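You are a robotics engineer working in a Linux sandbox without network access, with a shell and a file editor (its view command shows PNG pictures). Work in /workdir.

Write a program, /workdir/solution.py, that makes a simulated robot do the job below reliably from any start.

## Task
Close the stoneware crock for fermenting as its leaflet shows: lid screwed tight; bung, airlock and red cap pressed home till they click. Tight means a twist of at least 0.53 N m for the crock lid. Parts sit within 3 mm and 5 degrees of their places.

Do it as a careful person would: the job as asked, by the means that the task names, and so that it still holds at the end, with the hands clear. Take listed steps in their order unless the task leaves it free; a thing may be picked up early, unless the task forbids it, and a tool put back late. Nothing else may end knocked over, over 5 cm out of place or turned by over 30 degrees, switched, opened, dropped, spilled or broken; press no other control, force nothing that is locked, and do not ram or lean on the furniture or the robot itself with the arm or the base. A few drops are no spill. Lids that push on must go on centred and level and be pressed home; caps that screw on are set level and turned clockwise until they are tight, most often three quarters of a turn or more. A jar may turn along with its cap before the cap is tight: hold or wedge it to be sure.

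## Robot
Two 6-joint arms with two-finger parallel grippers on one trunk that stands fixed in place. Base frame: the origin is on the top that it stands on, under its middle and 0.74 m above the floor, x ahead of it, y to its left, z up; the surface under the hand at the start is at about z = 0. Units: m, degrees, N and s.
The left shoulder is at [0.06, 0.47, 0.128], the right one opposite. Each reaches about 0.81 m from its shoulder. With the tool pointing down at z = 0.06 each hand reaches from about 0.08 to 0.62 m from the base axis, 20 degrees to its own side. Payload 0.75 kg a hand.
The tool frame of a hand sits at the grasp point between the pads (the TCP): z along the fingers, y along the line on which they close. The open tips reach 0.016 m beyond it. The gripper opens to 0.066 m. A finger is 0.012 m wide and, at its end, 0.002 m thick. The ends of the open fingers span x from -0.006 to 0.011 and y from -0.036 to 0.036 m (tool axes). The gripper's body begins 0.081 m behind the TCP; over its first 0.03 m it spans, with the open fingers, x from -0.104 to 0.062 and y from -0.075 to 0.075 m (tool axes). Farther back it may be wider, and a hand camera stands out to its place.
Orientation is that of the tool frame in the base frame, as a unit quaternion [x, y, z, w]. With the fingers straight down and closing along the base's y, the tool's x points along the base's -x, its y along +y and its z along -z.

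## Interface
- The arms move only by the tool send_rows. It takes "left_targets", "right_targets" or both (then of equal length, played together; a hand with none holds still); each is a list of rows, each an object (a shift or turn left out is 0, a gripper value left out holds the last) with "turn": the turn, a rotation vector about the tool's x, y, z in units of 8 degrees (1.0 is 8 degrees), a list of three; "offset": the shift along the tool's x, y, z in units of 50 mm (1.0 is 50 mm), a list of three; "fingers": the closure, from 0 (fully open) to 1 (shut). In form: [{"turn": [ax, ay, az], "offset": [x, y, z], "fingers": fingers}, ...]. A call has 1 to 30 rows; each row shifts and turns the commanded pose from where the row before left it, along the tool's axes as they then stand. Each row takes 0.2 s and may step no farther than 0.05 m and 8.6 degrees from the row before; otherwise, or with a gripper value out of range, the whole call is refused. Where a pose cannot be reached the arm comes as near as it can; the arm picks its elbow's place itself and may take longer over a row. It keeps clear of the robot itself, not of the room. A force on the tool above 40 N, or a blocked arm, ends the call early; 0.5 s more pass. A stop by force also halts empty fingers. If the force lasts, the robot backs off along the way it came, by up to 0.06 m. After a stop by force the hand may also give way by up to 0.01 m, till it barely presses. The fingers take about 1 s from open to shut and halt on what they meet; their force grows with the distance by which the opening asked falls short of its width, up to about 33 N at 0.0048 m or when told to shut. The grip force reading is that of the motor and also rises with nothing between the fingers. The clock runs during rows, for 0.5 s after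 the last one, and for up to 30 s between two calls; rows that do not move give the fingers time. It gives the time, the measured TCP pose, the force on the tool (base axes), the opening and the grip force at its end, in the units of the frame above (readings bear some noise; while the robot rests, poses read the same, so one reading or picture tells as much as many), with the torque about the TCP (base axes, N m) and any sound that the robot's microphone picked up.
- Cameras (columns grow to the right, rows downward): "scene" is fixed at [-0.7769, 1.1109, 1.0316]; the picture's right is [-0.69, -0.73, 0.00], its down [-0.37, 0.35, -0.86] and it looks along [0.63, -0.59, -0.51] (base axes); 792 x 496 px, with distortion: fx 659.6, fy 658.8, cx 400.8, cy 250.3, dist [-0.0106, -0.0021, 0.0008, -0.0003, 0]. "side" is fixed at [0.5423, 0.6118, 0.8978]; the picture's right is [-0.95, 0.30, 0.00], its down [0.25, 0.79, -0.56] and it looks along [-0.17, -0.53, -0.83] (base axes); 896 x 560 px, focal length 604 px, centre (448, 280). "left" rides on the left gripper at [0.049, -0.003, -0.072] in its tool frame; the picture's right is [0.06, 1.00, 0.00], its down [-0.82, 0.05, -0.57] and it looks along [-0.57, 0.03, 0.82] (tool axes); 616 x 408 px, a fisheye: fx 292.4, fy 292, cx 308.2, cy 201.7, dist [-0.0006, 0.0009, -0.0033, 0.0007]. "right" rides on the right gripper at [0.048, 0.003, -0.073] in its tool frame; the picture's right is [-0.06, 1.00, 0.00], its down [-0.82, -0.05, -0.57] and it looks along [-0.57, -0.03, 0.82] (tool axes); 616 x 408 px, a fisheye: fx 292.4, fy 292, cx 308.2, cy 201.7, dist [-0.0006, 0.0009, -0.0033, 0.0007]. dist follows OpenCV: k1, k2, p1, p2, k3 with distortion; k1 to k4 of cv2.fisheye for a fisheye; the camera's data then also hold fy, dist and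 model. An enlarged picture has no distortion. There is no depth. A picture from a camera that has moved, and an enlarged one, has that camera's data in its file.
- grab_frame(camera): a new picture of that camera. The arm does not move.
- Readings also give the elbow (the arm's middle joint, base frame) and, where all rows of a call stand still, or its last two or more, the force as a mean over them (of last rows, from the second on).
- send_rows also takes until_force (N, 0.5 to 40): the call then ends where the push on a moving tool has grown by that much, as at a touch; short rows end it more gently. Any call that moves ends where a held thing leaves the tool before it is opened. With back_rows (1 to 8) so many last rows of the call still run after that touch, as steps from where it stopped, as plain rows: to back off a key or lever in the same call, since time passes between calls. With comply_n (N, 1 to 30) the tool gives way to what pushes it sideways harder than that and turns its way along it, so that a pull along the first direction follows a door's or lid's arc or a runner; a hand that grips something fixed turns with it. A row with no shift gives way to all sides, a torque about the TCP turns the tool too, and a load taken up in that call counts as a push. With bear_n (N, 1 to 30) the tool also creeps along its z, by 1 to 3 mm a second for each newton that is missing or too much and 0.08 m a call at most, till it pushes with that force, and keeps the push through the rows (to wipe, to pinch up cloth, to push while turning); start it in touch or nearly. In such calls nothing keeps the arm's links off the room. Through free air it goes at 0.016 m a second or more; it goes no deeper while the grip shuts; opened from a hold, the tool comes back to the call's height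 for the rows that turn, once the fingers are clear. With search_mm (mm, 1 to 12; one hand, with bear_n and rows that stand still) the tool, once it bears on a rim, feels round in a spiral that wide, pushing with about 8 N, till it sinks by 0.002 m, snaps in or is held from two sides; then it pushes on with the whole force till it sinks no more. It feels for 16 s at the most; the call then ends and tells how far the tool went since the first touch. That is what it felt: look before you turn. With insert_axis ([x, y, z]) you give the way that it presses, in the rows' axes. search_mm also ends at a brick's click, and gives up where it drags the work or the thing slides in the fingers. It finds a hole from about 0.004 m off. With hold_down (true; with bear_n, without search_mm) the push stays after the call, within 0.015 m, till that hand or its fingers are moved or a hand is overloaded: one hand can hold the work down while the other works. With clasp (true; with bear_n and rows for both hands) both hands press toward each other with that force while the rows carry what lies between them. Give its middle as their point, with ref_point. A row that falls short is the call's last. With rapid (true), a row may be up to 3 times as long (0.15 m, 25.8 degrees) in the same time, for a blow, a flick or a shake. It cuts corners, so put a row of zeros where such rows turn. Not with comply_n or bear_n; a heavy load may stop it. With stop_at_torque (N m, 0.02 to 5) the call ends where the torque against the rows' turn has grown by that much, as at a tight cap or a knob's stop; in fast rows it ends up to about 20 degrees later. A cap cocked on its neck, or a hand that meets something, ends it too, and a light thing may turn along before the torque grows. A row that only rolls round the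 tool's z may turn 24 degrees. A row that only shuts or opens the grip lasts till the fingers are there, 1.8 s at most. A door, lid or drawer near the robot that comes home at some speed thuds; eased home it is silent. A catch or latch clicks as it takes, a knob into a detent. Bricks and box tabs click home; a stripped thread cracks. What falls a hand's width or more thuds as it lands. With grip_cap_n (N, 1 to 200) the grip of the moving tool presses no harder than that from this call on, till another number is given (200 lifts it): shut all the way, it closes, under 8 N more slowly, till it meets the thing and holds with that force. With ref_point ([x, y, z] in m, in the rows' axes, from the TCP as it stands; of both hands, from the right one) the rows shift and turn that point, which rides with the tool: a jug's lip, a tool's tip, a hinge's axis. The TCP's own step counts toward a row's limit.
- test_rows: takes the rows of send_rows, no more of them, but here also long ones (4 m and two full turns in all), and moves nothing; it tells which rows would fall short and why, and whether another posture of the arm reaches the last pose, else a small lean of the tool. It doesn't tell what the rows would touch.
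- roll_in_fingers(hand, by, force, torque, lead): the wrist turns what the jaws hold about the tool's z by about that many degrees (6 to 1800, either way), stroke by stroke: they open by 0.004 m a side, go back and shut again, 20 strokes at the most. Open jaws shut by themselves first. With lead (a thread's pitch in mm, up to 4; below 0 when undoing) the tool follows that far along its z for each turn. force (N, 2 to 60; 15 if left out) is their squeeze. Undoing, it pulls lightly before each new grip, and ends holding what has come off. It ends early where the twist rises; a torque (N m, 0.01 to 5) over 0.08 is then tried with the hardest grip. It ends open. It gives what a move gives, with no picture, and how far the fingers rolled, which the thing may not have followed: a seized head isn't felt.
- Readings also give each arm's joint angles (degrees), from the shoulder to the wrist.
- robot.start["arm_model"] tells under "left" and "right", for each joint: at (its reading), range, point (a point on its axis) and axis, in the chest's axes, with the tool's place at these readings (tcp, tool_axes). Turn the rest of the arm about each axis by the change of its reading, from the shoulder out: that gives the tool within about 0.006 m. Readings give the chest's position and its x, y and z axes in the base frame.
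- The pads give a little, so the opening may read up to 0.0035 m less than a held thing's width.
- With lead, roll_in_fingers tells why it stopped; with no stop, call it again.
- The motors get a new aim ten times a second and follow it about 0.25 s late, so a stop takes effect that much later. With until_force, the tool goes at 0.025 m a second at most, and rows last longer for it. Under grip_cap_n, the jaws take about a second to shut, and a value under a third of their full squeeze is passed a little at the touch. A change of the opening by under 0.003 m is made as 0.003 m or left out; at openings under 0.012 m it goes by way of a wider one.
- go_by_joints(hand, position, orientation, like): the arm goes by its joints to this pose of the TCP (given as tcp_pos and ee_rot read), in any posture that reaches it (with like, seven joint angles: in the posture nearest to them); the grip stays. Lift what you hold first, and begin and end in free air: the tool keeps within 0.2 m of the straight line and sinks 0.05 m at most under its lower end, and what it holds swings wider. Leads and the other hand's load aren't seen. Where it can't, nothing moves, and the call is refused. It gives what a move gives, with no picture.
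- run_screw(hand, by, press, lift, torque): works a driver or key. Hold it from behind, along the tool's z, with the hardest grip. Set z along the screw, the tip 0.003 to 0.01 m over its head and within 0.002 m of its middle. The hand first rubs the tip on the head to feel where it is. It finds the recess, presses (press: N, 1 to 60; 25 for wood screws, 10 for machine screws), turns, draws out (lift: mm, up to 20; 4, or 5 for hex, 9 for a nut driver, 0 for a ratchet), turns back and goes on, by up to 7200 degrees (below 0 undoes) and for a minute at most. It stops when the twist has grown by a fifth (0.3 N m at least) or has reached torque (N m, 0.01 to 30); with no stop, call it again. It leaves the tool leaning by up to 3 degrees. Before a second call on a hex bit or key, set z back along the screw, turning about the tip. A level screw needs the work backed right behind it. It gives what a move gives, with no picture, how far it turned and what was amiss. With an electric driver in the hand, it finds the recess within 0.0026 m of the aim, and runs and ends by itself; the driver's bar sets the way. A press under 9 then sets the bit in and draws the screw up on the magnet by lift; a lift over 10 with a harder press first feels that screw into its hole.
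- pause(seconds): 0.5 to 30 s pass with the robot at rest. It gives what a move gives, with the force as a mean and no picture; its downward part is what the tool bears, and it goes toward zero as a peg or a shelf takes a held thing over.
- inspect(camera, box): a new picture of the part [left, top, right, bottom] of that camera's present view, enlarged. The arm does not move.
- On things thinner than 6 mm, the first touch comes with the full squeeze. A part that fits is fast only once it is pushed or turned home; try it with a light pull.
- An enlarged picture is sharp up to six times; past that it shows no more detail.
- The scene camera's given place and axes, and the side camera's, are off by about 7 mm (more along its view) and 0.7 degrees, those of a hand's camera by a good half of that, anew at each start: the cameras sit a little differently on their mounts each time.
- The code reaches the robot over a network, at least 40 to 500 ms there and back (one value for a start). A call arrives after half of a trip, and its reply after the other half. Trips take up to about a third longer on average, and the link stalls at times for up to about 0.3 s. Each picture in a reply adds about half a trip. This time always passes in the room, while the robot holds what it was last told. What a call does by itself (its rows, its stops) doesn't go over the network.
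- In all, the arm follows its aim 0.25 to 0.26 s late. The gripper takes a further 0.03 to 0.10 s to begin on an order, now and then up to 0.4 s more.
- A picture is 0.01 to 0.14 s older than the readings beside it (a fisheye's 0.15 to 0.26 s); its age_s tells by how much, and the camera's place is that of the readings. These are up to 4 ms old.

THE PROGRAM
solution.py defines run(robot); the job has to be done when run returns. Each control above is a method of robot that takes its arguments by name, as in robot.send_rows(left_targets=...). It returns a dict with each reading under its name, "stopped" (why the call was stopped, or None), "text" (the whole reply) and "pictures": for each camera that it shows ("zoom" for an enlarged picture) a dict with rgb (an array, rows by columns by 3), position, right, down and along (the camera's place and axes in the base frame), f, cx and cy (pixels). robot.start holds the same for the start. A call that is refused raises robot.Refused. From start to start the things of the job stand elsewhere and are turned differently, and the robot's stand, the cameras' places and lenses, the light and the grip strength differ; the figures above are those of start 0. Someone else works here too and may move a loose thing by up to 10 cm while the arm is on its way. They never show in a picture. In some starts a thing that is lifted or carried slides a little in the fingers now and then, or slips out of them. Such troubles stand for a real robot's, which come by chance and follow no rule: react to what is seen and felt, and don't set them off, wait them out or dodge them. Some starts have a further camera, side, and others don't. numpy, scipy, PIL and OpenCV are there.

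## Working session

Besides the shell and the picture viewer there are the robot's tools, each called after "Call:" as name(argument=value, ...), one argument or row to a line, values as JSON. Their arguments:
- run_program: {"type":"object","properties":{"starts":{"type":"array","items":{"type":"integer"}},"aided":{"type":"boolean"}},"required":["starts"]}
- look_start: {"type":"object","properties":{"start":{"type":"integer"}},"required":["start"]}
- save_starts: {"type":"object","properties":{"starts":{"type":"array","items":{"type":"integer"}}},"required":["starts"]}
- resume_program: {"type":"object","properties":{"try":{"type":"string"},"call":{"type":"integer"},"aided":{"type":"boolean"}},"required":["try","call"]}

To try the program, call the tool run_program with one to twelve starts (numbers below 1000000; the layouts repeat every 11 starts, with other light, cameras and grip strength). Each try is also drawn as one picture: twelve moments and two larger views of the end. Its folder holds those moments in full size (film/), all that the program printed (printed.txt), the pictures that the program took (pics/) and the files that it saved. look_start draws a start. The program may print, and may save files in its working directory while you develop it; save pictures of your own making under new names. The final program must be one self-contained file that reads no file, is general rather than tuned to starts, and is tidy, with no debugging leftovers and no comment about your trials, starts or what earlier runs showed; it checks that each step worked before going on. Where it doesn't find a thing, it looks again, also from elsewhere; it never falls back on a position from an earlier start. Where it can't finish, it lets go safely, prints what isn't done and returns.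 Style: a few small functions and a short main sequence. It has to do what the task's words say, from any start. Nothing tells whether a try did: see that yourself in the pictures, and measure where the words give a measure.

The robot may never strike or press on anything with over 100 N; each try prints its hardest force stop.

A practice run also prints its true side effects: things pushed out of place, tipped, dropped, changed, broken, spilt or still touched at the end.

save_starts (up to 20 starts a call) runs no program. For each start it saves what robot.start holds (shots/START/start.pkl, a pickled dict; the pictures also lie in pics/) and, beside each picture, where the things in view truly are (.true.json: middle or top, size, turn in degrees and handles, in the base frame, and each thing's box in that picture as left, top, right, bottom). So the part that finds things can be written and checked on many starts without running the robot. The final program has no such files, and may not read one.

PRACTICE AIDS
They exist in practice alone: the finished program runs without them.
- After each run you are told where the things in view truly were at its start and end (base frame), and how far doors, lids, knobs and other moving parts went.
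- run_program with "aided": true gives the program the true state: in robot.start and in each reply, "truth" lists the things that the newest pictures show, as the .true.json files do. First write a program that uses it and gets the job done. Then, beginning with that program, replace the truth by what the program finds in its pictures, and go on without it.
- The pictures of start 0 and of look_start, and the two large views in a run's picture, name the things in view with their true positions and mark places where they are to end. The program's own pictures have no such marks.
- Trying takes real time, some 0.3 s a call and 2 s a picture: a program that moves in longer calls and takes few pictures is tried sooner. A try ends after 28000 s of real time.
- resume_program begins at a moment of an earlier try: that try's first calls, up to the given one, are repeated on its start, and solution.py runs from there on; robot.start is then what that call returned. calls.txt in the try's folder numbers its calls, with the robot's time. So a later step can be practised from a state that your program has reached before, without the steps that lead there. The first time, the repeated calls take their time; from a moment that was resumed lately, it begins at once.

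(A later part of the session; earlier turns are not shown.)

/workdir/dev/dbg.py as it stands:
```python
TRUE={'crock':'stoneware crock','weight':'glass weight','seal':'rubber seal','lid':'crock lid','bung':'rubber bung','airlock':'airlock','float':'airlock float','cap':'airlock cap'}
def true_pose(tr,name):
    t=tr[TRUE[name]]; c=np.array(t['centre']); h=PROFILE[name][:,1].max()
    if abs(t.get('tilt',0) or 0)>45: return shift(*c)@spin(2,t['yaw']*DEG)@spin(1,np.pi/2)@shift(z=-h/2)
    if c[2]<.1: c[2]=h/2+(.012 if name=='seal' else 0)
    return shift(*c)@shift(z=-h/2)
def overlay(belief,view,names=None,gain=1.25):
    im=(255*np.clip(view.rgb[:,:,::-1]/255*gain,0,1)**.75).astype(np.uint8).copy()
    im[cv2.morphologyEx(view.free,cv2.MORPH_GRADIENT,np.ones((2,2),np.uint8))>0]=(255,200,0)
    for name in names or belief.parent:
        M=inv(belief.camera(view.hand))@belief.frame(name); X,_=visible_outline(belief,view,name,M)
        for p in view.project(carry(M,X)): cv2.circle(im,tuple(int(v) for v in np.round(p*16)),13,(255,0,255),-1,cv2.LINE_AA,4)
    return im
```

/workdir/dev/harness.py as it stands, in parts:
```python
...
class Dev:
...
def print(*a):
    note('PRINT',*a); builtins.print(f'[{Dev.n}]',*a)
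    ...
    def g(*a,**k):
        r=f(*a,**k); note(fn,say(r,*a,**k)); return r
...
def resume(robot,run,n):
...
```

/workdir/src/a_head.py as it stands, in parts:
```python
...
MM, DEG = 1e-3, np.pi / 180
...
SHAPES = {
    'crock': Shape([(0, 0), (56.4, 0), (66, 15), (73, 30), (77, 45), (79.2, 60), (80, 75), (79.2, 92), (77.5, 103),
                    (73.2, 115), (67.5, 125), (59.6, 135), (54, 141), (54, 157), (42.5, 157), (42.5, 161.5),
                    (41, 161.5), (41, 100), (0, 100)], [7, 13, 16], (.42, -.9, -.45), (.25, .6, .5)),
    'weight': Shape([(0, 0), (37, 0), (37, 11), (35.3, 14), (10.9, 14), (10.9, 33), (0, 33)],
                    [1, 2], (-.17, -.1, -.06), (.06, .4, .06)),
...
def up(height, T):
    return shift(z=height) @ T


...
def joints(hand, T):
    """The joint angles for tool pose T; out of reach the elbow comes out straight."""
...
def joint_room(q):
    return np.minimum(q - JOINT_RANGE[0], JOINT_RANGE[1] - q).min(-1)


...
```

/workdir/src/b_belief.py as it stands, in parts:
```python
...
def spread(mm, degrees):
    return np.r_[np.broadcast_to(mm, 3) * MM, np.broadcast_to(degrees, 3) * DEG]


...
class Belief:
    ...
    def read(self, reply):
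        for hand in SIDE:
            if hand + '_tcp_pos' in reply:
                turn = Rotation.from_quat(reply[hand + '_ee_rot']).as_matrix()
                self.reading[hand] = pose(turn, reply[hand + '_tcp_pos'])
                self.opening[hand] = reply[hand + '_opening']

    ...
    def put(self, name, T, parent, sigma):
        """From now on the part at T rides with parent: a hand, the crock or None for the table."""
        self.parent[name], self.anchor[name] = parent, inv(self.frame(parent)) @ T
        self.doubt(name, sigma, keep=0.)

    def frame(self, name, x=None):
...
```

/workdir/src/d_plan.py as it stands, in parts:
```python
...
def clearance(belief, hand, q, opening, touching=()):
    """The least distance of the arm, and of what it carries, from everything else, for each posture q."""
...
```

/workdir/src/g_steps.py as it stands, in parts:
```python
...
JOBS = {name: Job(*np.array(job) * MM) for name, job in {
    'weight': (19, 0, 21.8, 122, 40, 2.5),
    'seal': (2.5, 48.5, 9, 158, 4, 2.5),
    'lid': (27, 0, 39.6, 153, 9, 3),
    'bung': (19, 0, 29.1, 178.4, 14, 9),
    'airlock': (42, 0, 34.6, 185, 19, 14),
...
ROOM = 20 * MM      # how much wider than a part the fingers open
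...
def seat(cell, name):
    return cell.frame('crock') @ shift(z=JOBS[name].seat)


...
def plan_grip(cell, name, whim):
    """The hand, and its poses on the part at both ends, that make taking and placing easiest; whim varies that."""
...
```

```bash
cd /workdir && cat src/g_steps.py src/h_main.py
```

```text
# ---------------------------------------------------------------- taking and placing

# Where the fingertips take a part (height on it, offset from its axis) and how wide it is there. Its seat above
# the crock's foot, how high over the seat it begins to go in, and how far down it is led. All in mm.
Job = namedtuple('Job', 'height offset width seat entry led')
JOBS = {name: Job(*np.array(job) * MM) for name, job in {
    'weight': (19, 0, 21.8, 122, 40, 2.5),
    'seal': (2.5, 48.5, 9, 158, 4, 2.5),
    'lid': (27, 0, 39.6, 153, 9, 3),
    'bung': (19, 0, 29.1, 178.4, 14, 9),
    'airlock': (42, 0, 34.6, 185, 19, 14),
    'float': (24.5, 0, 22.7, 213.5, 46, 31),
    'cap': (4.5, 0, 41.6, 250, 10, 6),
}.items()}
# How far a part may be seen off its seat: sideways and in height (mm), and in lean (degrees).
ASKEW = {'weight': (2.7, 5, 4), 'seal': (2.5, 1.7, 2), 'lid': (2.7, 2, 2.5), 'float': (6, 6, 8)}
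CLICKING = ('bung', 'airlock', 'cap')
ROOM = 20 * MM      # how much wider than a part the fingers open
Grip = namedtuple('Grip', 'worth hand take give origin')


def seat(cell, name):
    return cell.frame('crock') @ shift(z=JOBS[name].seat)


def holds(height, offset, tilt):
    """The tool in a part's frame, for each way round its axis."""
    return spin(2, YAWS) @ shift(0, offset, height + 5 * MM * abs(np.sin(tilt))) @ pointing(0, tilt) @ inv(TIP)


def comfort(cell, hand, name, T, touching):
    """How well the hand can come down to each of the poses T, with a straight wrist and level fingers preferred."""
    worth = np.min([ease(cell.belief, hand, up(z, T), JOBS[name].width + ROOM, touching) for z in (0, .05)], 0)
    roll = abs(T[:, 2, 1])
    return worth - .15 * norm(joints(hand, T)[:, [3, 5]], axis=1) - roll - 9 * (roll > .4) - (worth < 0)


def plan_grip(cell, name, whim):
    """The hand, and its poses on the part at both ends, that make taking and placing easiest; whim varies that."""
    job, here, there = JOBS[name], cell.frame(name), seat(cell, name)
    tilts = np.array(range(45, 96, 5) if abs(here[2, 2]) < .5 else range(0, 46, 5)) * DEG
    grips, liking = [], whim * RANDOM.random(len(YAWS))
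    for hand, tilt, offset in product(SIDE, {*tilts, *-tilts}, {job.offset, -job.offset}):
        H = holds(job.height, offset, tilt)
        take = comfort(cell, hand, name, here @ H, tuple(SHAPES) if cell.belief.parent[name] else (name,)) - liking
        give = comfort(cell, hand, name, there @ H, tuple(SHAPES))
        worth = min(take.max(), give.max()) + .1 * (take.max() + give.max()) - .5 * abs(tilt)
        grips.append(Grip(worth, hand, H[take.argmax()], H[give.argmax()], here))
    return max(grips, key=lambda grip: grip.worth)


def gripping(cell, hand, name):
    width = JOBS[name].width
    return .5 * width < cell.belief.opening[hand] < width + 4 * MM and cell.felt[hand + '_grasp_force'] > 8


def grasp(cell, hand, name, hold):
    """Comes down on a part, watching it on the way, and closes the fingers with the tool at hold in its frame."""
    loose = cell.belief.parent[name] or name
    cell.fingers(hand, JOBS[name].width + ROOM)
    cell.travel(hand, up(.055, cell.frame(name) @ hold))
    for height, closely in ((.025, False), (.008, True)):
        cell.belief.doubt(loose, sliding(cell.frame(loose), 2, 2))
        seen = cell.look(hand, cell.skin(name) if closely else None)
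        if seen[name] is False and not any(seen[other] for other in seen if cell.belief.parent[other] == loose):
            raise Trouble(f'the {name} is not where it was')
        cell.settle(hand, up(height, cell.frame(name) @ hold), ROUGH, 2)
    goal = cell.frame(name) @ hold
    cell.settle(hand, goal, spread(1.2, (1, 1, 3)))
    if not cell.near(hand, goal, spread((4, 4, 4.5), 5)):
        raise Trouble(f'the fingers did not get down to the {name}')
    cell.fingers(hand, 0)
    if not gripping(cell, hand, name):
        raise Trouble(f'the fingers missed the {name}')


def take(cell, name, grip):
    grasp(cell, grip.hand, name, grip.take)
    cell.belief.put(name, cell.frame(name), grip.hand, spread(1.5, (3, 3, 0)))
    cell.grip = grip
    cell.lift(grip.hand, .05)
    cell.look(grip.hand)


def aim(cell, name, grip, height):
    """The tool pose that has the held part upright at that height over its seat, however it lies in the fingers."""
    in_hand, wanted = inv(cell.frame(grip.hand)) @ cell.frame(name), up(height, seat(cell, name))
    planned = wanted @ grip.give @ in_hand
    lean = np.cross(planned[:3, 2], wanted[:3, 2])
    upright = step(np.r_[0, 0, 0, unit(lean) * np.arccos(min(1, planned[:3, 2] @ wanted[:3, 2]))]) @ planned
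    return pose(upright[:3, :3], wanted[:3, 3]) @ inv(in_hand)


def measure(cell, name, around=None):
    """Looks with both hands at a part and at what it goes on. Tells whether each of them was seen."""
    looks = [cell.look(hand, around) for hand in SIDE]
    base = [other for other, parent in cell.belief.parent.items() if parent == 'crock' and other != name] + ['crock']
    return any(look[name] for look in looks), any(look[other] for look in looks for other in base)


def align(cell, name, grip):
    """Carries the part over its seat and lines it up there, with the other hand's camera looking from the side."""
    hand, entry = grip.hand, JOBS[name].entry
    cell.travel(hand, aim(cell, name, grip, entry + .025))
    watch(cell, OTHER[hand], up(entry, seat(cell, name))[:3, 3], .25, (55, 65, 75), cell.frame(hand)[:3, 1])
    cell.belief.doubt('crock', sliding(cell.frame('crock'), 3, 0))
    cell.belief.doubt(name, spread(2, (4, 4, 0)))
    measure(cell, name)
    for _ in range(4):
        cell.settle(hand, aim(cell, name, grip, entry + 7 * MM))
        cell.belief.doubt(name, spread(1, (2, 2, 0)))
        seen = measure(cell, name, np.r_[cell.skin(name), cell.skin(name) - [0, 0, .02]])
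        if not gripping(cell, hand, name) or not all(seen):
            raise Trouble(f'the {name} was not seen over the crock')
        if cell.near(hand, aim(cell, name, grip, entry + 7 * MM), spread((2, 2, 5), (2, 2, 10))):
            return
    raise Trouble(f'the {name} does not come into line')


def lower(cell, name, grip):
    job = JOBS[name]
    for height in np.linspace(job.entry + 3 * MM, job.led, 2 + int((job.entry - job.led) / (6 * MM))):
        guided = height < job.entry and name in ('lid', *CLICKING)
        cell.settle(grip.hand, aim(cell, name, grip, height), spread((.7, .7, 1.5), (1, 1, 3)), 2 if guided else 4)


def clicked(cell, name):
    """Whether the part and all under it were heard to click home, and none to pop out again."""
    return name in CLICKING[:max(cell.snaps - cell.pops, 0)]


def bear_down(cell, hand, goal, most, enough):
    """Presses harder and harder, up to that force or until it is enough, keeping the tool straight over the goal."""
    for _ in range(16):
        force = cell.felt[hand + '_wrist_force']
        if enough() or force[2] > most or norm(force) > 36:
            break
        cell.push(hand, [up(-cell.miss(hand, cell.frame(hand), goal)[2], goal)], 4 if norm(force) < 24 else 2)


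def let_go(cell, hand, name):
    cell.relax(hand)
    cell.fingers(hand, JOBS[name].width + ROOM)
    cell.lift(hand, .055)


def seated(cell, name, height):
    off = between(cell.frame('crock') @ shift(z=height), cell.frame(name))
    lean = np.arccos(min(1, cell.frame(name)[2, 2]))
    allowed = np.array(ASKEW.get(name, (3, 3, 4))) * [MM, MM, DEG]
    return (np.array([norm(off[:2]), abs(off[2]), lean]) < allowed).all()


def place(cell, name, grip):
    """Sets the held part on its seat and lets go. Bung and airlock are pressed in first."""
    hand = grip.hand
    align(cell, name, grip)
    lower(cell, name, grip)
    if name in ('lid', 'bung', 'airlock'):
        cell.glide(hand, aim(cell, name, grip, 0))
        bear_down(cell, hand, aim(cell, name, grip, 0), 35, lambda: name == 'lid' or clicked(cell, name))
        if not cell.near(hand, aim(cell, name, grip, 0), spread((5, 5, 6), 8)):
            raise Trouble(f'the {name} does not go down')
    leeway = spread(.3, (.3, .3, 0)) if clicked(cell, name) else spread(2.5, (3, 3, 0))
    cell.belief.put(name, seat(cell, name), 'crock', leeway)
    cell.belief.doubt('crock', sliding(cell.frame('crock'), 2, 0))
    let_go(cell, hand, name)


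def check_seat(cell, name):
    """Looks at a part on the crock, if need be from other sides too, and tells whether it sits right."""
    for attempt in range(3):
        if attempt:
            hand = list(SIDE)[attempt % 2]
            rest(cell, OTHER[hand])
            watch(cell, hand, cell.skin(name).mean(0), .2, (25, 35, 45))
            cell.belief.doubt(name, spread(2, (3, 3, 0)))
        seen = measure(cell, name, cell.skin(name))[0]
        if clicked(cell, name) or seen and seated(cell, name, JOBS[name].seat):
            return True
    if not seen:
        cell.belief.parent.pop(name)
    return False


def put_on(cell, name, attempt):
    """Gets a part to its seat from wherever it is: on the table, in a hand or askew on the crock."""
    if cell.belief.parent.get(name) not in SIDE:
        if cell.belief.parent.get(name) == 'crock' and check_seat(cell, name):
            return
        if cell.belief.parent.get(name) != 'crock':
            find(cell, name)
        take(cell, name, plan_grip(cell, name, whim=.2 * attempt))
    place(cell, name, cell.grip)
    if not check_seat(cell, name):
        raise Trouble(f'the {name} does not sit right')


# ---------------------------------------------------------------- pressing home

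def best_hold(cell, name, options):
    """The hand and the pose on a part of the crock that is easiest to take, of options (poses, drawback)."""
    choices = []
    for hand, (H, drawback) in product(SIDE, options):
        worth = comfort(cell, hand, name, cell.frame(name) @ H, tuple(SHAPES)) - drawback + .1 * RANDOM.random(len(H))
        choices.append((worth.max(), hand, H[worth.argmax()]))
    return max(choices, key=lambda choice: choice[0])[1:]


def press_cap(cell):
    """Presses on the cap's middle with the shut fingertips. Held flat, they do not jerk sideways as it snaps."""
    options = []
    for tilt in np.array([-60, -50, -40, 40, 50, 60]) * DEG:
        corner = shift(*FINGER_EDGES[0, int(tilt < 0)] * [1, 0, 1])
        H = spin(2, YAWS) @ shift(z=PROFILE['cap'][:, 1].max()) @ pointing(0, tilt) @ inv(corner)
        options.append((H, -2 * abs(tilt)))
    hand, hold = best_hold(cell, 'cap', options)
    cell.fingers(hand, 0)
    cell.travel(hand, up(.03, cell.frame('cap') @ hold))
    for height in (12 * MM, 6 * MM):
        cell.look(hand, cell.skin('cap'))
        cell.settle(hand, up(height, cell.frame('cap') @ hold), ROUGH, 3)
    cell.glide(hand, up(cell.miss(hand, cell.frame(hand), cell.frame('cap') @ hold)[2] - MM, cell.frame(hand)))
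    snaps = cell.snaps
    bear_down(cell, hand, cell.frame(hand), 25, lambda: cell.snaps > snaps)
    cell.relax(hand)
    cell.lift(hand, .04)
    rest(cell, hand)


def press_by(cell, part, name):
    """Takes hold of the bung or the airlock where it sits, and presses until all up to the named part has clicked."""
    tilts = np.array(range(0, 31, 5) if part == 'bung' else range(60, 96, 5)) * DEG
    hand, hold = best_hold(cell, part, [(holds(JOBS[part].height, 0, tilt), .5 * abs(tilt))
                                        for tilt in {*tilts, *-tilts}])
    grasp(cell, hand, part, hold)
    bear_down(cell, hand, cell.frame(hand), 35, partial(clicked, cell, name))
    let_go(cell, hand, part)


def press_home(cell, name, attempt):
    """Sees to it that the part, and all under it, has clicked."""
    if name == 'cap' and not clicked(cell, name):
        press_cap(cell)
    if not clicked(cell, name):
        press_by(cell, 'bung' if name == 'bung' else 'airlock', name)
    if not clicked(cell, name):
        raise Trouble(f'the {name} has not clicked')


# ---------------------------------------------------------------- screwing the lid

LID_TIGHT_AT, THREAD_PITCH = 148 * MM, 5 * MM
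TIGHT = .75      # N m as read: the twist that is asked for, with a margin for the joints' friction


def plan_stroke(cell):
    """The hand, its pose on the lid's knob and the angle for a long and easy clockwise stroke."""
    lid, strokes = cell.frame('lid'), []
    for hand, tilt in product(SIDE, np.arange(-25, 26, 5) * DEG):
        H = holds(24 * MM, 0, tilt) @ shift(1.5 * MM)
        worth = np.min([ease(cell.belief, hand, up(z, lid @ H), .06, tuple(SHAPES)) for z in (0, .05)], 0)
        for count in (6, 9, 13):
            least = np.min([np.roll(worth, k) for k in range(count + 1)], 0)
            strokes.append((least.max() + .04 * count - abs(tilt), hand, H[least.argmax()], count * YAWS[1]))
    return max(strokes, key=lambda stroke: stroke[0])[1:]


def turn_lid(cell, hand, angle, **options):
    """Turns the gripped lid clockwise. Gives the angle reached and whether the torque ended the turn."""
    axis, tool = shift(*cell.frame('lid')[:3, 3]), cell.frame(hand)
    path = axis @ spin(2, -np.linspace(0, angle, 2 + int(angle / (5 * DEG)))[1:]) @ inv(axis) @ tool
    stopped = cell.push(hand, path, 0, 8 * DEG, **options)
    return between(cell.frame(hand) @ inv(tool), np.eye(4))[5], stopped


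def tighten(cell, hand):
    """Bears down, so that the crock stands fast, and turns on by small steps until the twist is there."""
    cell.push(hand, [cell.frame(hand)], 22)
    twists = []
    while len(twists) < 3 or max(twists) < TIGHT and len(twists) < 16:
        turn_lid(cell, hand, 2 * DEG)
        twists.append(cell.felt[hand + '_torque'][2])
    return max(twists)


def screw_lid(cell, attempt):
    hand, hold, stroke = plan_stroke(cell)
    for _ in range(int(600 * DEG / stroke)):
        grasp(cell, hand, 'lid', hold)
        cell.push(hand, [cell.frame(hand)], 18)
        angle, stopped = turn_lid(cell, hand, stroke, stop_at_torque=.4)
        twist = tighten(cell, hand) if stopped else 0
        lower_by = shift(z=-THREAD_PITCH * angle / (2 * np.pi))
        cell.belief.put('lid', cell.frame('lid') @ lower_by, 'crock', spread(.5, (.5, .5, 0)))
        let_go(cell, hand, 'lid')
        if stopped:
            break
    watch(cell, OTHER[hand], cell.frame('lid')[:3, 3], .25, (55, 65, 75))
    cell.belief.doubt('crock', sliding(cell.frame('crock'), 4, 0))
    cell.belief.doubt('lid', spread((0, 0, 1.5), (1, 1, 0)))
    measure(cell, 'lid')
    if twist < TIGHT - (.17 if attempt else .1) or not seated(cell, 'lid', LID_TIGHT_AT):
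        raise Trouble('the lid is not tight')
    cell.belief.put('lid', cell.frame('crock') @ shift(z=LID_TIGHT_AT), 'crock', spread(.3, (.2, .2, 0)))


# ---------------------------------------------------------------- the job

def back_off(cell):
    """Gets both hands out of whatever they are in. What is still in the fingers stays there."""
    for hand in SIDE:
        cell.relax(hand)
        name = cell.held(hand)
        if name and not gripping(cell, hand, name):
            cell.belief.put(name, cell.frame(name), None, spread(50, 0))
        if not cell.held(hand):
            cell.fingers(hand, cell.belief.opening[hand] + 12 * MM)
        if cell.frame(hand)[2, 3] < .28:
            cell.lift(hand, .05)
    rest(cell, *[hand for hand in SIDE if not cell.held(hand)])


def persist(cell, task, *arguments, tries=5):
    """Does a step, and after trouble backs off and does it again. The hands end at rest."""
    for attempt in range(tries):
        try:
            if attempt:
                back_off(cell)
            task(cell, *arguments, attempt)
            return rest(cell, *SIDE)
        except Trouble as trouble:
            print(f'Trouble: {trouble}.')
    raise Trouble('it failed again and again')


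def put_back(cell, attempt):
    """Sets down what a hand still holds, where it was taken."""
    back_off(cell)
    for hand in SIDE:
        name = cell.held(hand)
        if name:
            goal = cell.grip.origin @ inv(cell.frame(name)) @ cell.frame(hand)
            cell.travel(hand, up(.05, goal))
            cell.settle(hand, up(2 * MM, goal), ROUGH)
            cell.belief.put(name, cell.frame(name), None, spread(3, 3))
            let_go(cell, hand, name)


def run(robot):
    cell = Cell(robot)
    steps = [('finding the parts', get_bearings),
             ('weight in', put_on, 'weight'),
             ('seal on', put_on, 'seal'),
             ('lid on', put_on, 'lid'), ('lid tight', screw_lid),
             ('bung in', put_on, 'bung'), ('bung home', press_home, 'bung'),
             ('airlock in', put_on, 'airlock'), ('airlock home', press_home, 'airlock'),
             ('float in', put_on, 'float'),
             ('cap on', put_on, 'cap'), ('cap home', press_home, 'cap')]
    try:
        while steps:
            persist(cell, *steps[0][1:])
            steps.pop(0)
        print('The crock is closed.')
    except Trouble:
        print('Not done:', ', '.join(step[0] for step in steps))
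        with suppress(Trouble):
            persist(cell, put_back, tries=2)
```

```bash
cd /workdir && cat dev/mk.sh; cat dev/harness.py 2>/dev/null || ls dev; cat dev/e16.py; ls runs | tail -30
```

```text
#!/bin/bash
cd /workdir; cat src/[a-h]_*.py dev/dbg.py dev/harness.py "$@" > solution.py; python3 -c "import ast;ast.parse(open('solution.py').read())"

import pickle, time as _time, traceback, builtins
np.set_printoptions(suppress=True,linewidth=170,precision=1)
class Dev:
    notes=''; log=[]; truth={}; n=0; last={}; cell=None; t0=_time.time(); lines=[]; fit=None
def note(*a):
    Dev.lines.append(f'[{Dev.n}] '+' '.join(str(x) for x in a))
def print(*a):
    note('PRINT',*a); builtins.print(f'[{Dev.n}]',*a)
def _strip(r):
    r=dict(r)
    if r.get('pictures'): r['pictures']={k:{a:b for a,b in p.items() if a!='rgb'} for k,p in r['pictures'].items()}
    return r
_init=Cell.__init__
def _i(s,robot):
    _init(s,robot); Dev.cell=s; Dev.log=[('start',{},_strip(robot.start))]; Dev.last.update(robot.start)
    Dev.truth.update({t['name']:t for t in robot.start.get('truth',[])})
Cell.__init__=_i
_call=Cell.call
def _c(s,control,**kw):
    r=_call(s,control,**kw); Dev.n+=1; rr=_strip(r); rr['n']=Dev.n; Dev.log.append((control,kw,rr)); Dev.last.update(r)
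    for t in r.get('truth',[]):
        old=Dev.truth.get(t['name'])
        if old and t['name'] in TRUE.values() and old['centre'][2]<.12 and norm(np.array(old['centre'])-t['centre'])>.004:
            n=[k for k in TRUE if TRUE[k]==t['name']][0]
            if s.belief.parent.get(n) not in SIDE: note('MOVED',n,old['centre'],'->',t['centre'],'tilt',t.get('tilt'))
        Dev.truth[t['name']]=t
    if r['stopped']: note('stopped:',r['stopped'])
    if r.get('heard'): note('heard:',r['heard'])
    return r
Cell.call=_c
_view=Cell.view
def _v(s,hand,around=None):
    Dev.view=_view(s,hand,around); Dev.notes=''
    b=s.belief; Dev.log[-1][2]['belief']=pickle.dumps({k:getattr(b,k) for k in vars(b)})
    return Dev.view
Cell.view=_v
_match=match
def match(belief,view,name,M,S):
    f=_match(belief,view,name,M,S); Dev.fit=f; return f
_fit=fit_part
def fit_part(belief,view,name,*a,**k):
    ok=_fit(belief,view,name,*a,**k)
    if ok is not None: Dev.notes+=f' {name}{"" if ok else "!"}:{Dev.fit.share:.2f}'
    return ok
_look=Cell.look
def _l(s,hand,around=None):
    r=_look(s,hand,around); note(f'   look {hand}{"" if around is None else " zoom"}',Dev.notes)
    cv2.imwrite(f'o{Dev.n:03d}.jpg',overlay(s.belief,Dev.view)); return r
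Cell.look=_l
_search=search
def search(belief,view,name,*a,**k):
    f=_search(belief,view,name,*a,**k)
    if f and f.worth>.2:
        T=f.pose@step(f.fit.step)@shift(z=PROFILE[name][:,1].max()/2); t=Dev.truth.get(TRUE[name])
        note(f'   search {name} {view.hand} {"wide" if view.picture.get("model")=="fisheye" else "zoom"} {f.worth:.2f} share {f.fit.share:.2f} at {T[:3,3]*1000} axis {T[:3,2]}',t and f"off {(T[:3,3]-t['centre'])*1000} axis.true {T[:3,2]@true_pose(Dev.truth,name)[:3,2]:.1f}")
    return f
def tilt_of(T): return np.degrees(T[:2,2])
def fm(h): return f"F{np.array(Dev.last[h+'_wrist_force'])} M{np.array(Dev.last[h+'_torque'])*100} op{Dev.last[h+'_opening']*1000:.1f} g{Dev.last[h+'_grasp_force']}"
def tr(*names):
    if TRUE['crock'] not in Dev.truth: return ''
    k=np.array(Dev.truth[TRUE['crock']]['centre'])*[1,1,0]
    return ' '.join(f"{n}{(np.array(Dev.truth[TRUE[n]]['centre'])-k*(n!='crock'))*1000} t{Dev.truth[TRUE[n]]['tilt']} y{Dev.truth[TRUE[n]]['yaw']:.0f}" for n in names if TRUE[n] in Dev.truth)
def stack():
    if TRUE['crock'] not in Dev.truth: return ''
    T=Dev.truth; k=np.array(T[TRUE['crock']]['centre'])*[1,1,0]
    return ' '.join(f"{n[0]}{np.round((np.array(T[TRUE[n]]['centre'])-k*(n!='crock'))*1000).astype(int).tolist()}t{T[TRUE[n]]['tilt']}".replace(' ','') for n in ('crock','bung','airlock','cap') if TRUE[n] in T and T[TRUE[n]]['centre'][2]>.08)
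def bel(n):
    c=Dev.cell
    if n not in c.belief.parent: return f'{n} lost'
    T=c.frame(n)@shift(z=PROFILE[n][:,1].max()/2); return f"bel{(T[:3,3]-c.frame('crock')[:3,3])*1000} tilt{tilt_of(T)} | true {tr(n)}"
def _wrap(fn,say):
    f=globals()[fn]
    def g(*a,**k):
        r=f(*a,**k); note(fn,say(r,*a,**k)); return r
    globals()[fn]=g
_wrap('plan_grip',lambda r,c,n,*a,**k: f"===== {n} {r.hand} tilt {np.degrees(np.arcsin(-r.take[2,0])):.0f} worth {r.worth:.2f}")
_wrap('grasp',lambda r,c,h,n,H: f"{n} miss{c.miss(h,c.frame(h),c.frame(n)@H)/spread(1,1)} {fm(h)}")
_wrap('take',lambda r,c,n,g: f"{bel(n)} {fm(g.hand)}")
_wrap('align',lambda r,c,n,g: f"{bel(n)} {fm(g.hand)}")
_wrap('lower',lambda r,c,n,g: f"{bel(n)} {fm(g.hand)}")
_wrap('let_go',lambda r,c,h,n: f"{tr(n,'crock')} {fm(h)}")
_wrap('seated',lambda r,c,n,z: f"{r} {bel(n)}")
_wrap('turn_lid',lambda r,c,h,*a,**k: f"{r[0]/DEG:.0f} {r[1]} {tr('lid','crock')} {fm(h)}")
_push=Cell.push
def _p(s,h,path,f,*a,**k):
    r=_push(s,h,path,f,*a,**k); n=s.held(h)
    if f: note(f'push {f:.0f}',f'off{s.miss(h,path[-1],s.frame(h))/spread(1,1)}',fm(h),stack())
    return r
Cell.push=_p
_relax=Cell.relax
def _r(s,h):
    w=s.strain[h]/DEG; _relax(s,h); n=s.held(h)
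    if w.any(): note('relax',w,fm(h),stack())
Cell.relax=_r
def save():
    pickle.dump(Dev.log,open('log.pkl','wb')); open('notes.txt','w').write('\n'.join(Dev.lines)+f'\nreal {_time.time()-Dev.t0:.0f} s, cpu {_time.process_time():.0f} s\n')
def resume(robot,run,n):
    log=pickle.load(open(f'/workdir/runs/{run}/log.pkl','rb')); first=log[0][2]
    class R:
        def __getattr__(s,k): return getattr(robot,k)
    r=R(); r.start=dict(first); r.start['pictures']={k:dict(p,rgb=np.zeros((408,616,3),np.uint8)) for k,p in first['pictures'].items()}
    cell=Cell(r)
    for _,_,rep in log[1:n+1]:
        if 'belief' in rep:
            for k,v in pickle.loads(rep['belief']).items(): setattr(cell.belief,k,v)
        hd=str(rep.get('heard')); cell.snaps+=hd.count('snap'); cell.pops+=hd.count('pop'); cell.belief.read(rep); cell.felt={**cell.felt,**rep}; Dev.last.update(rep); Dev.truth.update({t['name']:t for t in rep.get('truth',[])})
    Dev.log=log[:n+1]; Dev.n=n
    return cell
main=run
def run(robot):
    try: main(robot)
    finally: save()
def drop(cell,name,height):
    grip=plan_grip(cell,name,.1); grasp(cell,grip.hand,name,grip.take); h=grip.hand
    cell.belief.put(name,cell.frame(name),h,spread(1,1)); cell.lift(h,height-.012)
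    R=cell.frame(h)[:3,:3]; v=R.T@np.r_[RANDOM.normal(0,.003,2),.009]/.05; f=1-(JOBS[name].width+.012)/OPEN
    cell.robot.send_rows(**{h+'_targets':[{'offset':list(v),'fingers':f},{'offset':list(v)},{'offset':list(v)},{'offset':list(v)}]}); Dev.n+=1; Dev.log.append(Dev.log[-1])
    cell.call('pause',seconds=3); cell.belief.put(name,grip.origin,None,spread((20,20,1),1)); rest(cell,h)
    cell.call('grab_frame',camera='scene'); t=Dev.truth[TRUE[name]]
    builtins.print(Dev.n,name,height,'moved',(np.array(t['centre'])-grip.origin[:3,3])*1000,'tilt',t['tilt'],t['foot_top_z'])
    return t
def main(robot):
    cell=resume(robot,RUN,CALL); rest(cell,*SIDE)
    for name in ('bung','float','cap','seal'):
        for height in HEIGHTS:
            try:
                find(cell,name); t=drop(cell,name,height)
            except Trouble as e: builtins.print(name,e); back_off(cell); break
            if t['tilt']>15: break
022_start9
023_start9
024_start5
025_start11
025_start12
025_start13
025_start14
025_start16
025_start17
026_start13
027_start13
028_start18
028_start19
028_start20
028_start21
028_start26
028_start27
029_start28
029_start29
029_start30
029_start31
029_start32
029_start33
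029_start34
029_start35
029_start36
029_start37
029_start38
029_start39
030_start30
```

View /workdir/start0/pics/000_side.png

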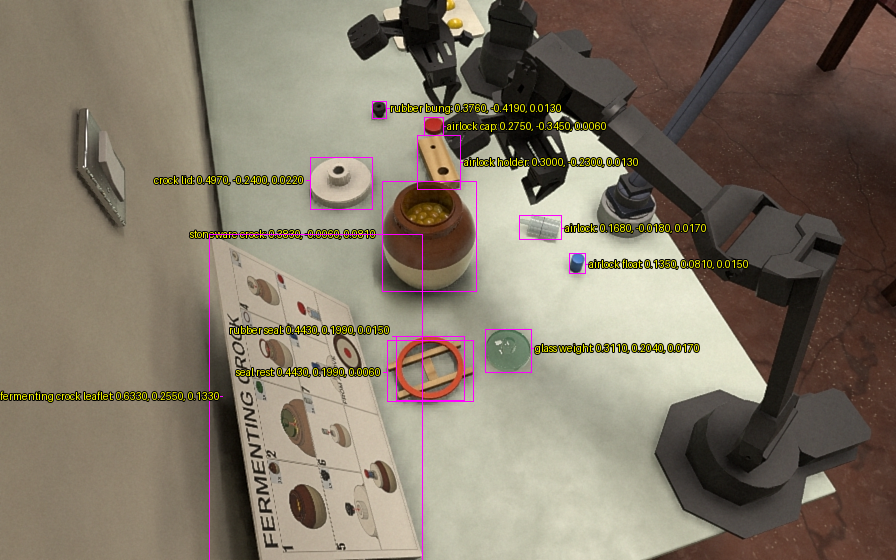

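```bash
cd /workdir && grep -n "airlock" runs/029_start37/notes.txt | grep -v "look\|push" | cut -c1-230 | head -40; cat dev/dbg.py | head -60
```

```text
13:[27]    search airlock right wide 0.32 share 0.39 at [ 232.3 -183.1   15.3] axis [-0.2  1.   0. ] off [-3.7 -0.1 -1.7] axis.true 1.0
14:[28]    search airlock right zoom 0.54 share 0.63 at [ 233.5 -182.5   19.6] axis [-0.2  1.  -0. ] off [-2.5  0.5  2.6] axis.true 1.0
137:[329]    search airlock right wide 0.32 share 0.37 at [ 232.6 -182.1   15.2] axis [-0.2  1.  -0. ] off [-3.4  0.9 -1.8] axis.true 1.0
138:[330]    search airlock right zoom 0.63 share 0.69 at [ 233.2 -181.6   19. ] axis [-0.2  1.  -0. ] off [-2.8  1.4  2. ] axis.true 1.0
139:[331] plan_grip ===== airlock right tilt -85 worth -1.17
142:[343] grasp airlock miss[ 0.3  0.2 -0.1  0.5 -0.2  0.4] F[-2.3 -5.8  0. ] M[21. -3.  4.] op33.7 g32.8
145:[352]    search airlock right wide 0.47 share 0.56 at [ 199.3 -157.2   14.8] axis [-0.2  1.  -0. ] off [-1.7  1.8 -3.2] axis.true -0.0
146:[353]    search airlock right zoom 0.50 share 0.60 at [ 199.2 -158.    17.4] axis [-0.2  1.  -0. ] off [-1.8  1.  -0.6] axis.true -0.0
147:[354] plan_grip ===== airlock left tilt 45 worth -2.34
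149:[357] MOVED airlock [0.201, -0.159, 0.018] -> [0.194, -0.162, 0.017] tilt 90
153:[359] MOVED airlock [0.194, -0.162, 0.017] -> [0.19, -0.171, 0.017] tilt 91
157:[365]    search airlock right wide 0.39 share 0.50 at [ 188.8 -170.2   15.5] axis [-0.2  1.   0. ] off [-1.2  0.8 -1.5] axis.true 0.0
158:[366]    search airlock right zoom 0.56 share 0.65 at [ 187.6 -169.9   17.9] axis [-0.2  1.  -0. ] off [-2.4  1.1  0.9] axis.true -0.0
159:[367] plan_grip ===== airlock right tilt 85 worth -0.94
162:[377] grasp airlock miss[-0.9  0.9  1.9  0.5  0.5  0.9] F[ 0.2 -0.3  2.8] M[-11.   1. -10.] op33.6 g32.7
164:[380] take bel[ -61.2 -118.9   69. ] tilt[-12.7  55.9] | true airlock[ -47. -111.   69.] t90 y-167 F[ 0.9  0.9 -5.2] M[21.  1.  4.] op33.6 g33.5
169:[392] align bel[  0.6   1.2 248. ] tilt[-0.3 -0.1] | true airlock[  1.   1. 249.] t0 y-136 F[-5.1 -4.5  0.2] M[  0.  -3. -25.] op33.6 g32.8
170:[396] lower bel[  0.1   0.3 235.9] tilt[ 0.4 -0.2] | true airlock[  0.   0. 237.] t1 y-135 F[-4.2 -2.9  0.8] M[-16. -11. -17.] op33.6 g32.8
175:[402] let_go airlock[  0.   0. 222.] t0 y-139 crock[237. -58.  81.] t0 y-169 F[ 0.6  0.4 -4.2] M[-4. -5. 19.] op54.6 g0.0
TRUE={'crock':'stoneware crock','weight':'glass weight','seal':'rubber seal','lid':'crock lid','bung':'rubber bung','airlock':'airlock','float':'airlock float','cap':'airlock cap'}
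def true_pose(tr,name):
    t=tr[TRUE[name]]; c=np.array(t['centre']); h=PROFILE[name][:,1].max()
    if abs(t.get('tilt',0) or 0)>45: return shift(*c)@spin(2,t['yaw']*DEG)@spin(1,np.pi/2)@shift(z=-h/2)
    if c[2]<.1: c[2]=h/2+(.012 if name=='seal' else 0)
    return shift(*c)@shift(z=-h/2)
def overlay(belief,view,names=None,gain=1.25):
    im=(255*np.clip(view.rgb[:,:,::-1]/255*gain,0,1)**.75).astype(np.uint8).copy()
    im[cv2.morphologyEx(view.free,cv2.MORPH_GRADIENT,np.ones((2,2),np.uint8))>0]=(255,200,0)
    for name in names or belief.parent:
        M=inv(belief.camera(view.hand))@belief.frame(name); X,_=visible_outline(belief,view,name,M)
        for p in view.project(carry(M,X)): cv2.circle(im,tuple(int(v) for v in np.round(p*16)),13,(255,0,255),-1,cv2.LINE_AA,4)
    return im
```

```bash
cd /workdir && grep -h "plan_grip" runs/02[589]*/notes.txt | awk '{print $4,$9}' | sort -k1,1 -k2,2n | awk '{a[$1]=a[$1]" "$2} END{for(k in a) print k":"a[k]}'; cat dev/tr.py | head -30; ls dev
```

```text
bung: 0.67 0.67 0.68 0.69 0.70 0.73 0.74 0.74 0.74 0.76 0.86 0.87 0.88 0.88 0.89 0.89 0.89 0.90 0.93 0.93 1.05 1.05 1.10 1.10
cap: 0.36 0.41 0.43 0.43 0.45 0.45 0.48 0.49 0.49 0.50 0.51 0.52 0.53 0.58 0.58 0.58 0.62 0.62 0.64 0.65 0.69 0.69 0.86 0.97
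weight: 0.74 0.75 0.75 0.76 0.78 0.78 0.79 0.82 0.86 0.94 0.94 1.00 1.00 1.00 1.00 1.04 1.04 1.05 1.05 1.05 1.10 1.10 1.10 1.11 1.12 1.12 1.14 1.14 1.18 1.19
lid: 0.66 0.69 0.69 0.69 0.69 0.69 0.69 0.74 0.74 0.74 0.74 0.75 0.75 0.79 0.83 0.83 0.91 0.94 0.96 0.97 0.98 1.01 1.01 1.02 1.05 1.05 1.14 1.14 1.14 1.14
seal: 0.38 0.39 0.39 0.82 0.82 0.85 0.85 0.87 0.99 1.00 1.03 1.04 1.14 1.15 1.15 1.15 1.15 1.16 1.16 1.16 1.16 1.16 1.17 1.17
airlock: -2.34 -1.25 -1.17 -0.94 0.20 0.21 0.21 0.31 0.31 0.31 0.33 0.33 0.34 0.34 0.34 0.34 0.45 0.48 0.49 0.49 0.50 0.50 0.50 0.52 0.57 0.57 0.58
float: 0.56 0.57 0.62 0.63 0.63 0.63 0.63 0.65 0.68 0.68 0.69 0.73 0.76 0.78 0.81 0.82 0.83 0.83 0.88 0.89 0.89 0.89 0.91 0.91 0.93 0.93
import pickle,numpy as np,sys
run=sys.argv[1]; log=pickle.load(open(f'/workdir/runs/{run}/log.pkl','rb')); T={}
rng=[range(int(a),int(b)+1) for a,b in (s.split('-') for s in sys.argv[2:])]
for i,(c,kw,r) in enumerate(log):
    T.update({x['name']:x for x in r.get('truth',[])})
    if any(i in g for g in rng):
        k=np.array(T['stoneware crock']['centre'])*[1,1,0]
        print(i,c[:5],repr(r.get('heard')),' '.join(f"{n[-4:]}{np.round((np.array(T[n]['centre'])-k)*1000).astype(int).tolist()}t{T[n]['tilt']}/{round(T[n]['foot_top_z'][0]*1000)},{round(T[n]['foot_top_z'][1]*1000)}".replace(' ','') for n in ('stoneware crock','rubber bung','airlock','airlock cap') if n in T and T[n]['centre'][2]>.08))
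base.py
cal.pkl
cal.py
cal2.py
cal3.py
col.py
core.py
dbg.py
det.pkl
det.py
det2.py
ds.pkl
ds.py
e1.py
e10.py
e11.py
e12.py
e13.py
e14.py
e15.py
e16.py
e2.py
e3.py
e4.py
e5.py
e6.py
e7.py
e8.py
e9.py
exp.py
fing.pkl
fing.py
fit0.py
g.npy
geo.py
geo2.py
geo3.py
geo4.py
harness.py
k1.py
k2.py
k3.py
k4.py
k5.py
k6.py
mk.sh
mont.py
nt.sh
shapes0.py
sum.py
t1.py
t2.py
t3.py
t4.py
t5.py
t6.py
tr.py
views.pkl
```

```bash
cd /workdir && grep "plan_grip.*airlock" runs/02[589]*/notes.txt | cut -c1-110 | sort -t' ' -k9,9n | head -8; cat dev/base.py | head -40
cat > dev/p1.py <<'EOF'
import sys,glob,time,re
exec(''.join(open(f).read() for f in sorted(glob.glob('/workdir/src/[a-h]_*.py'))+['/workdir/dev/dbg.py','/workdir/dev/harness.py']))
class Rb: pass
def load(run,n): return resume(Rb(),run,n)
EOF
cat > /tmp/a.py <<'EOF'
exec(open('/workdir/dev/p1.py').read())
for run,n in (('029_start37',331),('029_start37',354),('029_start37',367)):
    cell=load(run,n); name='airlock'
    # belief at last view precedes the put; rebuild
    cell2=load(run,n+8)
    print(run,n,cell2.belief.parent, cell2.frame('airlock')[:3,2:].T, cell2.frame('crock')[:3,3])
    cell.belief.put('airlock',cell2.frame('airlock'),None,spread(1,1))
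    t=time.time(); g=plan_grip(cell,name,0); print(time.time()-t,g.worth,g.hand)
    for T,touch in ((cell.frame(name)@g.take,(name,)),(seat(cell,name)@g.give,tuple(SHAPES))):
        for z in (0,.05):
            q=joints(g.hand,up(z,T)[None]); print('  room',joint_room(q)/DEG,'clear',clearance(cell.belief,g.hand,q,JOBS[name].width+ROOM,touch)*1000,q/DEG,'roll',T[2,1])
EOF
python3 /tmp/a.py
```

```text
runs/029_start37/notes.txt:[354] plan_grip ===== airlock left tilt 45 worth -2.34
runs/028_start26/notes.txt:[297] plan_grip ===== airlock right tilt -85 worth -1.25
runs/029_start37/notes.txt:[331] plan_grip ===== airlock right tilt -85 worth -1.17
runs/029_start37/notes.txt:[367] plan_grip ===== airlock right tilt 85 worth -0.94
runs/029_start36/notes.txt:[327] plan_grip ===== airlock right tilt -75 worth 0.20
runs/025_start11/notes.txt:[362] plan_grip ===== airlock left tilt -75 worth 0.21
runs/029_start33/notes.txt:[395] plan_grip ===== airlock left tilt -75 worth 0.21
runs/025_start17/notes.txt:[397] plan_grip ===== airlock right tilt -55 worth 0.31
import numpy as np, cv2, time, pickle
from scipy.spatial.transform import Rotation as Rot

def rv(v): return Rot.from_rotvec(v).as_matrix()
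def logr(R): return Rot.from_matrix(R).as_rotvec()
def pose(R, p):
    T = np.eye(4); T[:3, :3] = R; T[:3, 3] = p; return T
SH = {'left': np.array([.06, .47, .128]), 'right': np.array([.06, -.47, .128])}
def tool(yaw, tilt):
    R0 = np.diag([-1., 1, -1])
    return rv([0, 0, np.radians(yaw)]) @ rv([0, -np.radians(tilt), 0]) @ R0
def azim(h, p): return np.degrees(np.arctan2(p[1] - SH[h][1], p[0] - SH[h][0]))
class Log:
    def __init__(s, robot):
        s.r = robot; s.log = []; s.last = dict(robot.start); s.n = 0
        s.log.append(('start', {}, s.strip(robot.start)))
    def strip(s, r):
        r = dict(r)
        if r.get('pictures'): r['pictures'] = {k: {a: b for a, b in p.items() if a != 'rgb'} for k, p in r['pictures'].items()}
        return r
    def __call__(s, name, **kw):
        t = time.time(); r = getattr(s.r, name)(**kw); s.n += 1
        s.last.update(r); rr = s.strip(r); rr['n'] = s.n; rr['wall'] = time.time() - t
        s.log.append((name, kw, rr)); return r
    def save(s): pickle.dump(s.log, open('log.pkl', 'wb'))
    def T(s, h): return pose(Rot.from_quat(s.last[h + '_ee_rot']).as_matrix(), s.last[h + '_tcp_pos'])
def rows_between(A, B, step=.03, turn=7, fingers=None):
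    w = logr(A[:3, :3].T @ B[:3, :3]); d = B[:3, 3] - A[:3, 3]
    n = int(max(1, np.ceil(np.linalg.norm(d) / step), np.ceil(np.degrees(np.linalg.norm(w)) / turn)))
    rows = []
    for i in range(n):
        R = A[:3, :3] @ rv(w * i / n)
        rows.append({'turn': (np.degrees(w) / n / 8).tolist(), 'offset': (R.T @ d / n / .05).tolist()})
        if fingers is not None: rows[-1]['fingers'] = fingers
    return rows
def project(P, X):
    Xc = (np.atleast_2d(X) - P['position']) @ np.array([P['right'], P['down'], P['along']]).T
    return project_c(P, Xc)
def project_c(P, Xc):
    fy = P.get('fy', P['f'])
[339] 029_start37 331 {'crock': None, 'float': None, 'cap': None, 'weight': 'crock', 'seal': 'crock', 'lid': 'crock', 'bung': 'crock', 'airlock': None} [[-0.2  1.  -0. ]
 [ 0.2 -0.2  0. ]] [ 0.2 -0.1 -0. ]
[339] 0.46592140197753906 -1.1747335797777707 right
[339]   room [18.5] clear [5.7] [[ 63.    3.6 127.4  -8.3  39.5 149.5]] roll 0.17386765074899896
[339]   room [20.5] clear [19.7] [[ 63.   -2.4 123.2  -6.9  49.6 147.5]] roll 0.17386765074899896
[339]   room [18.] clear [13.4] [[ 38.9  28.1  92.7  88.6 102.   59.7]] roll -0.003276721695605233
[339]   room [17.9] clear [26.3] [[ 38.9  23.8  89.3  90.2 102.1  67.6]] roll -0.003276721695605233Traceback (most recent call last):
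  File "/tmp/a.py", line 6, in <module>
    print(run,n,cell2.belief.parent, cell2.frame('airlock')[:3,2:].T, cell2.frame('crock')[:3,3])
                                     ~~~~~~~~~~~^^^^^^^^^^^
  File "<string>", line 188, in frame
KeyError: 'airlock'
```

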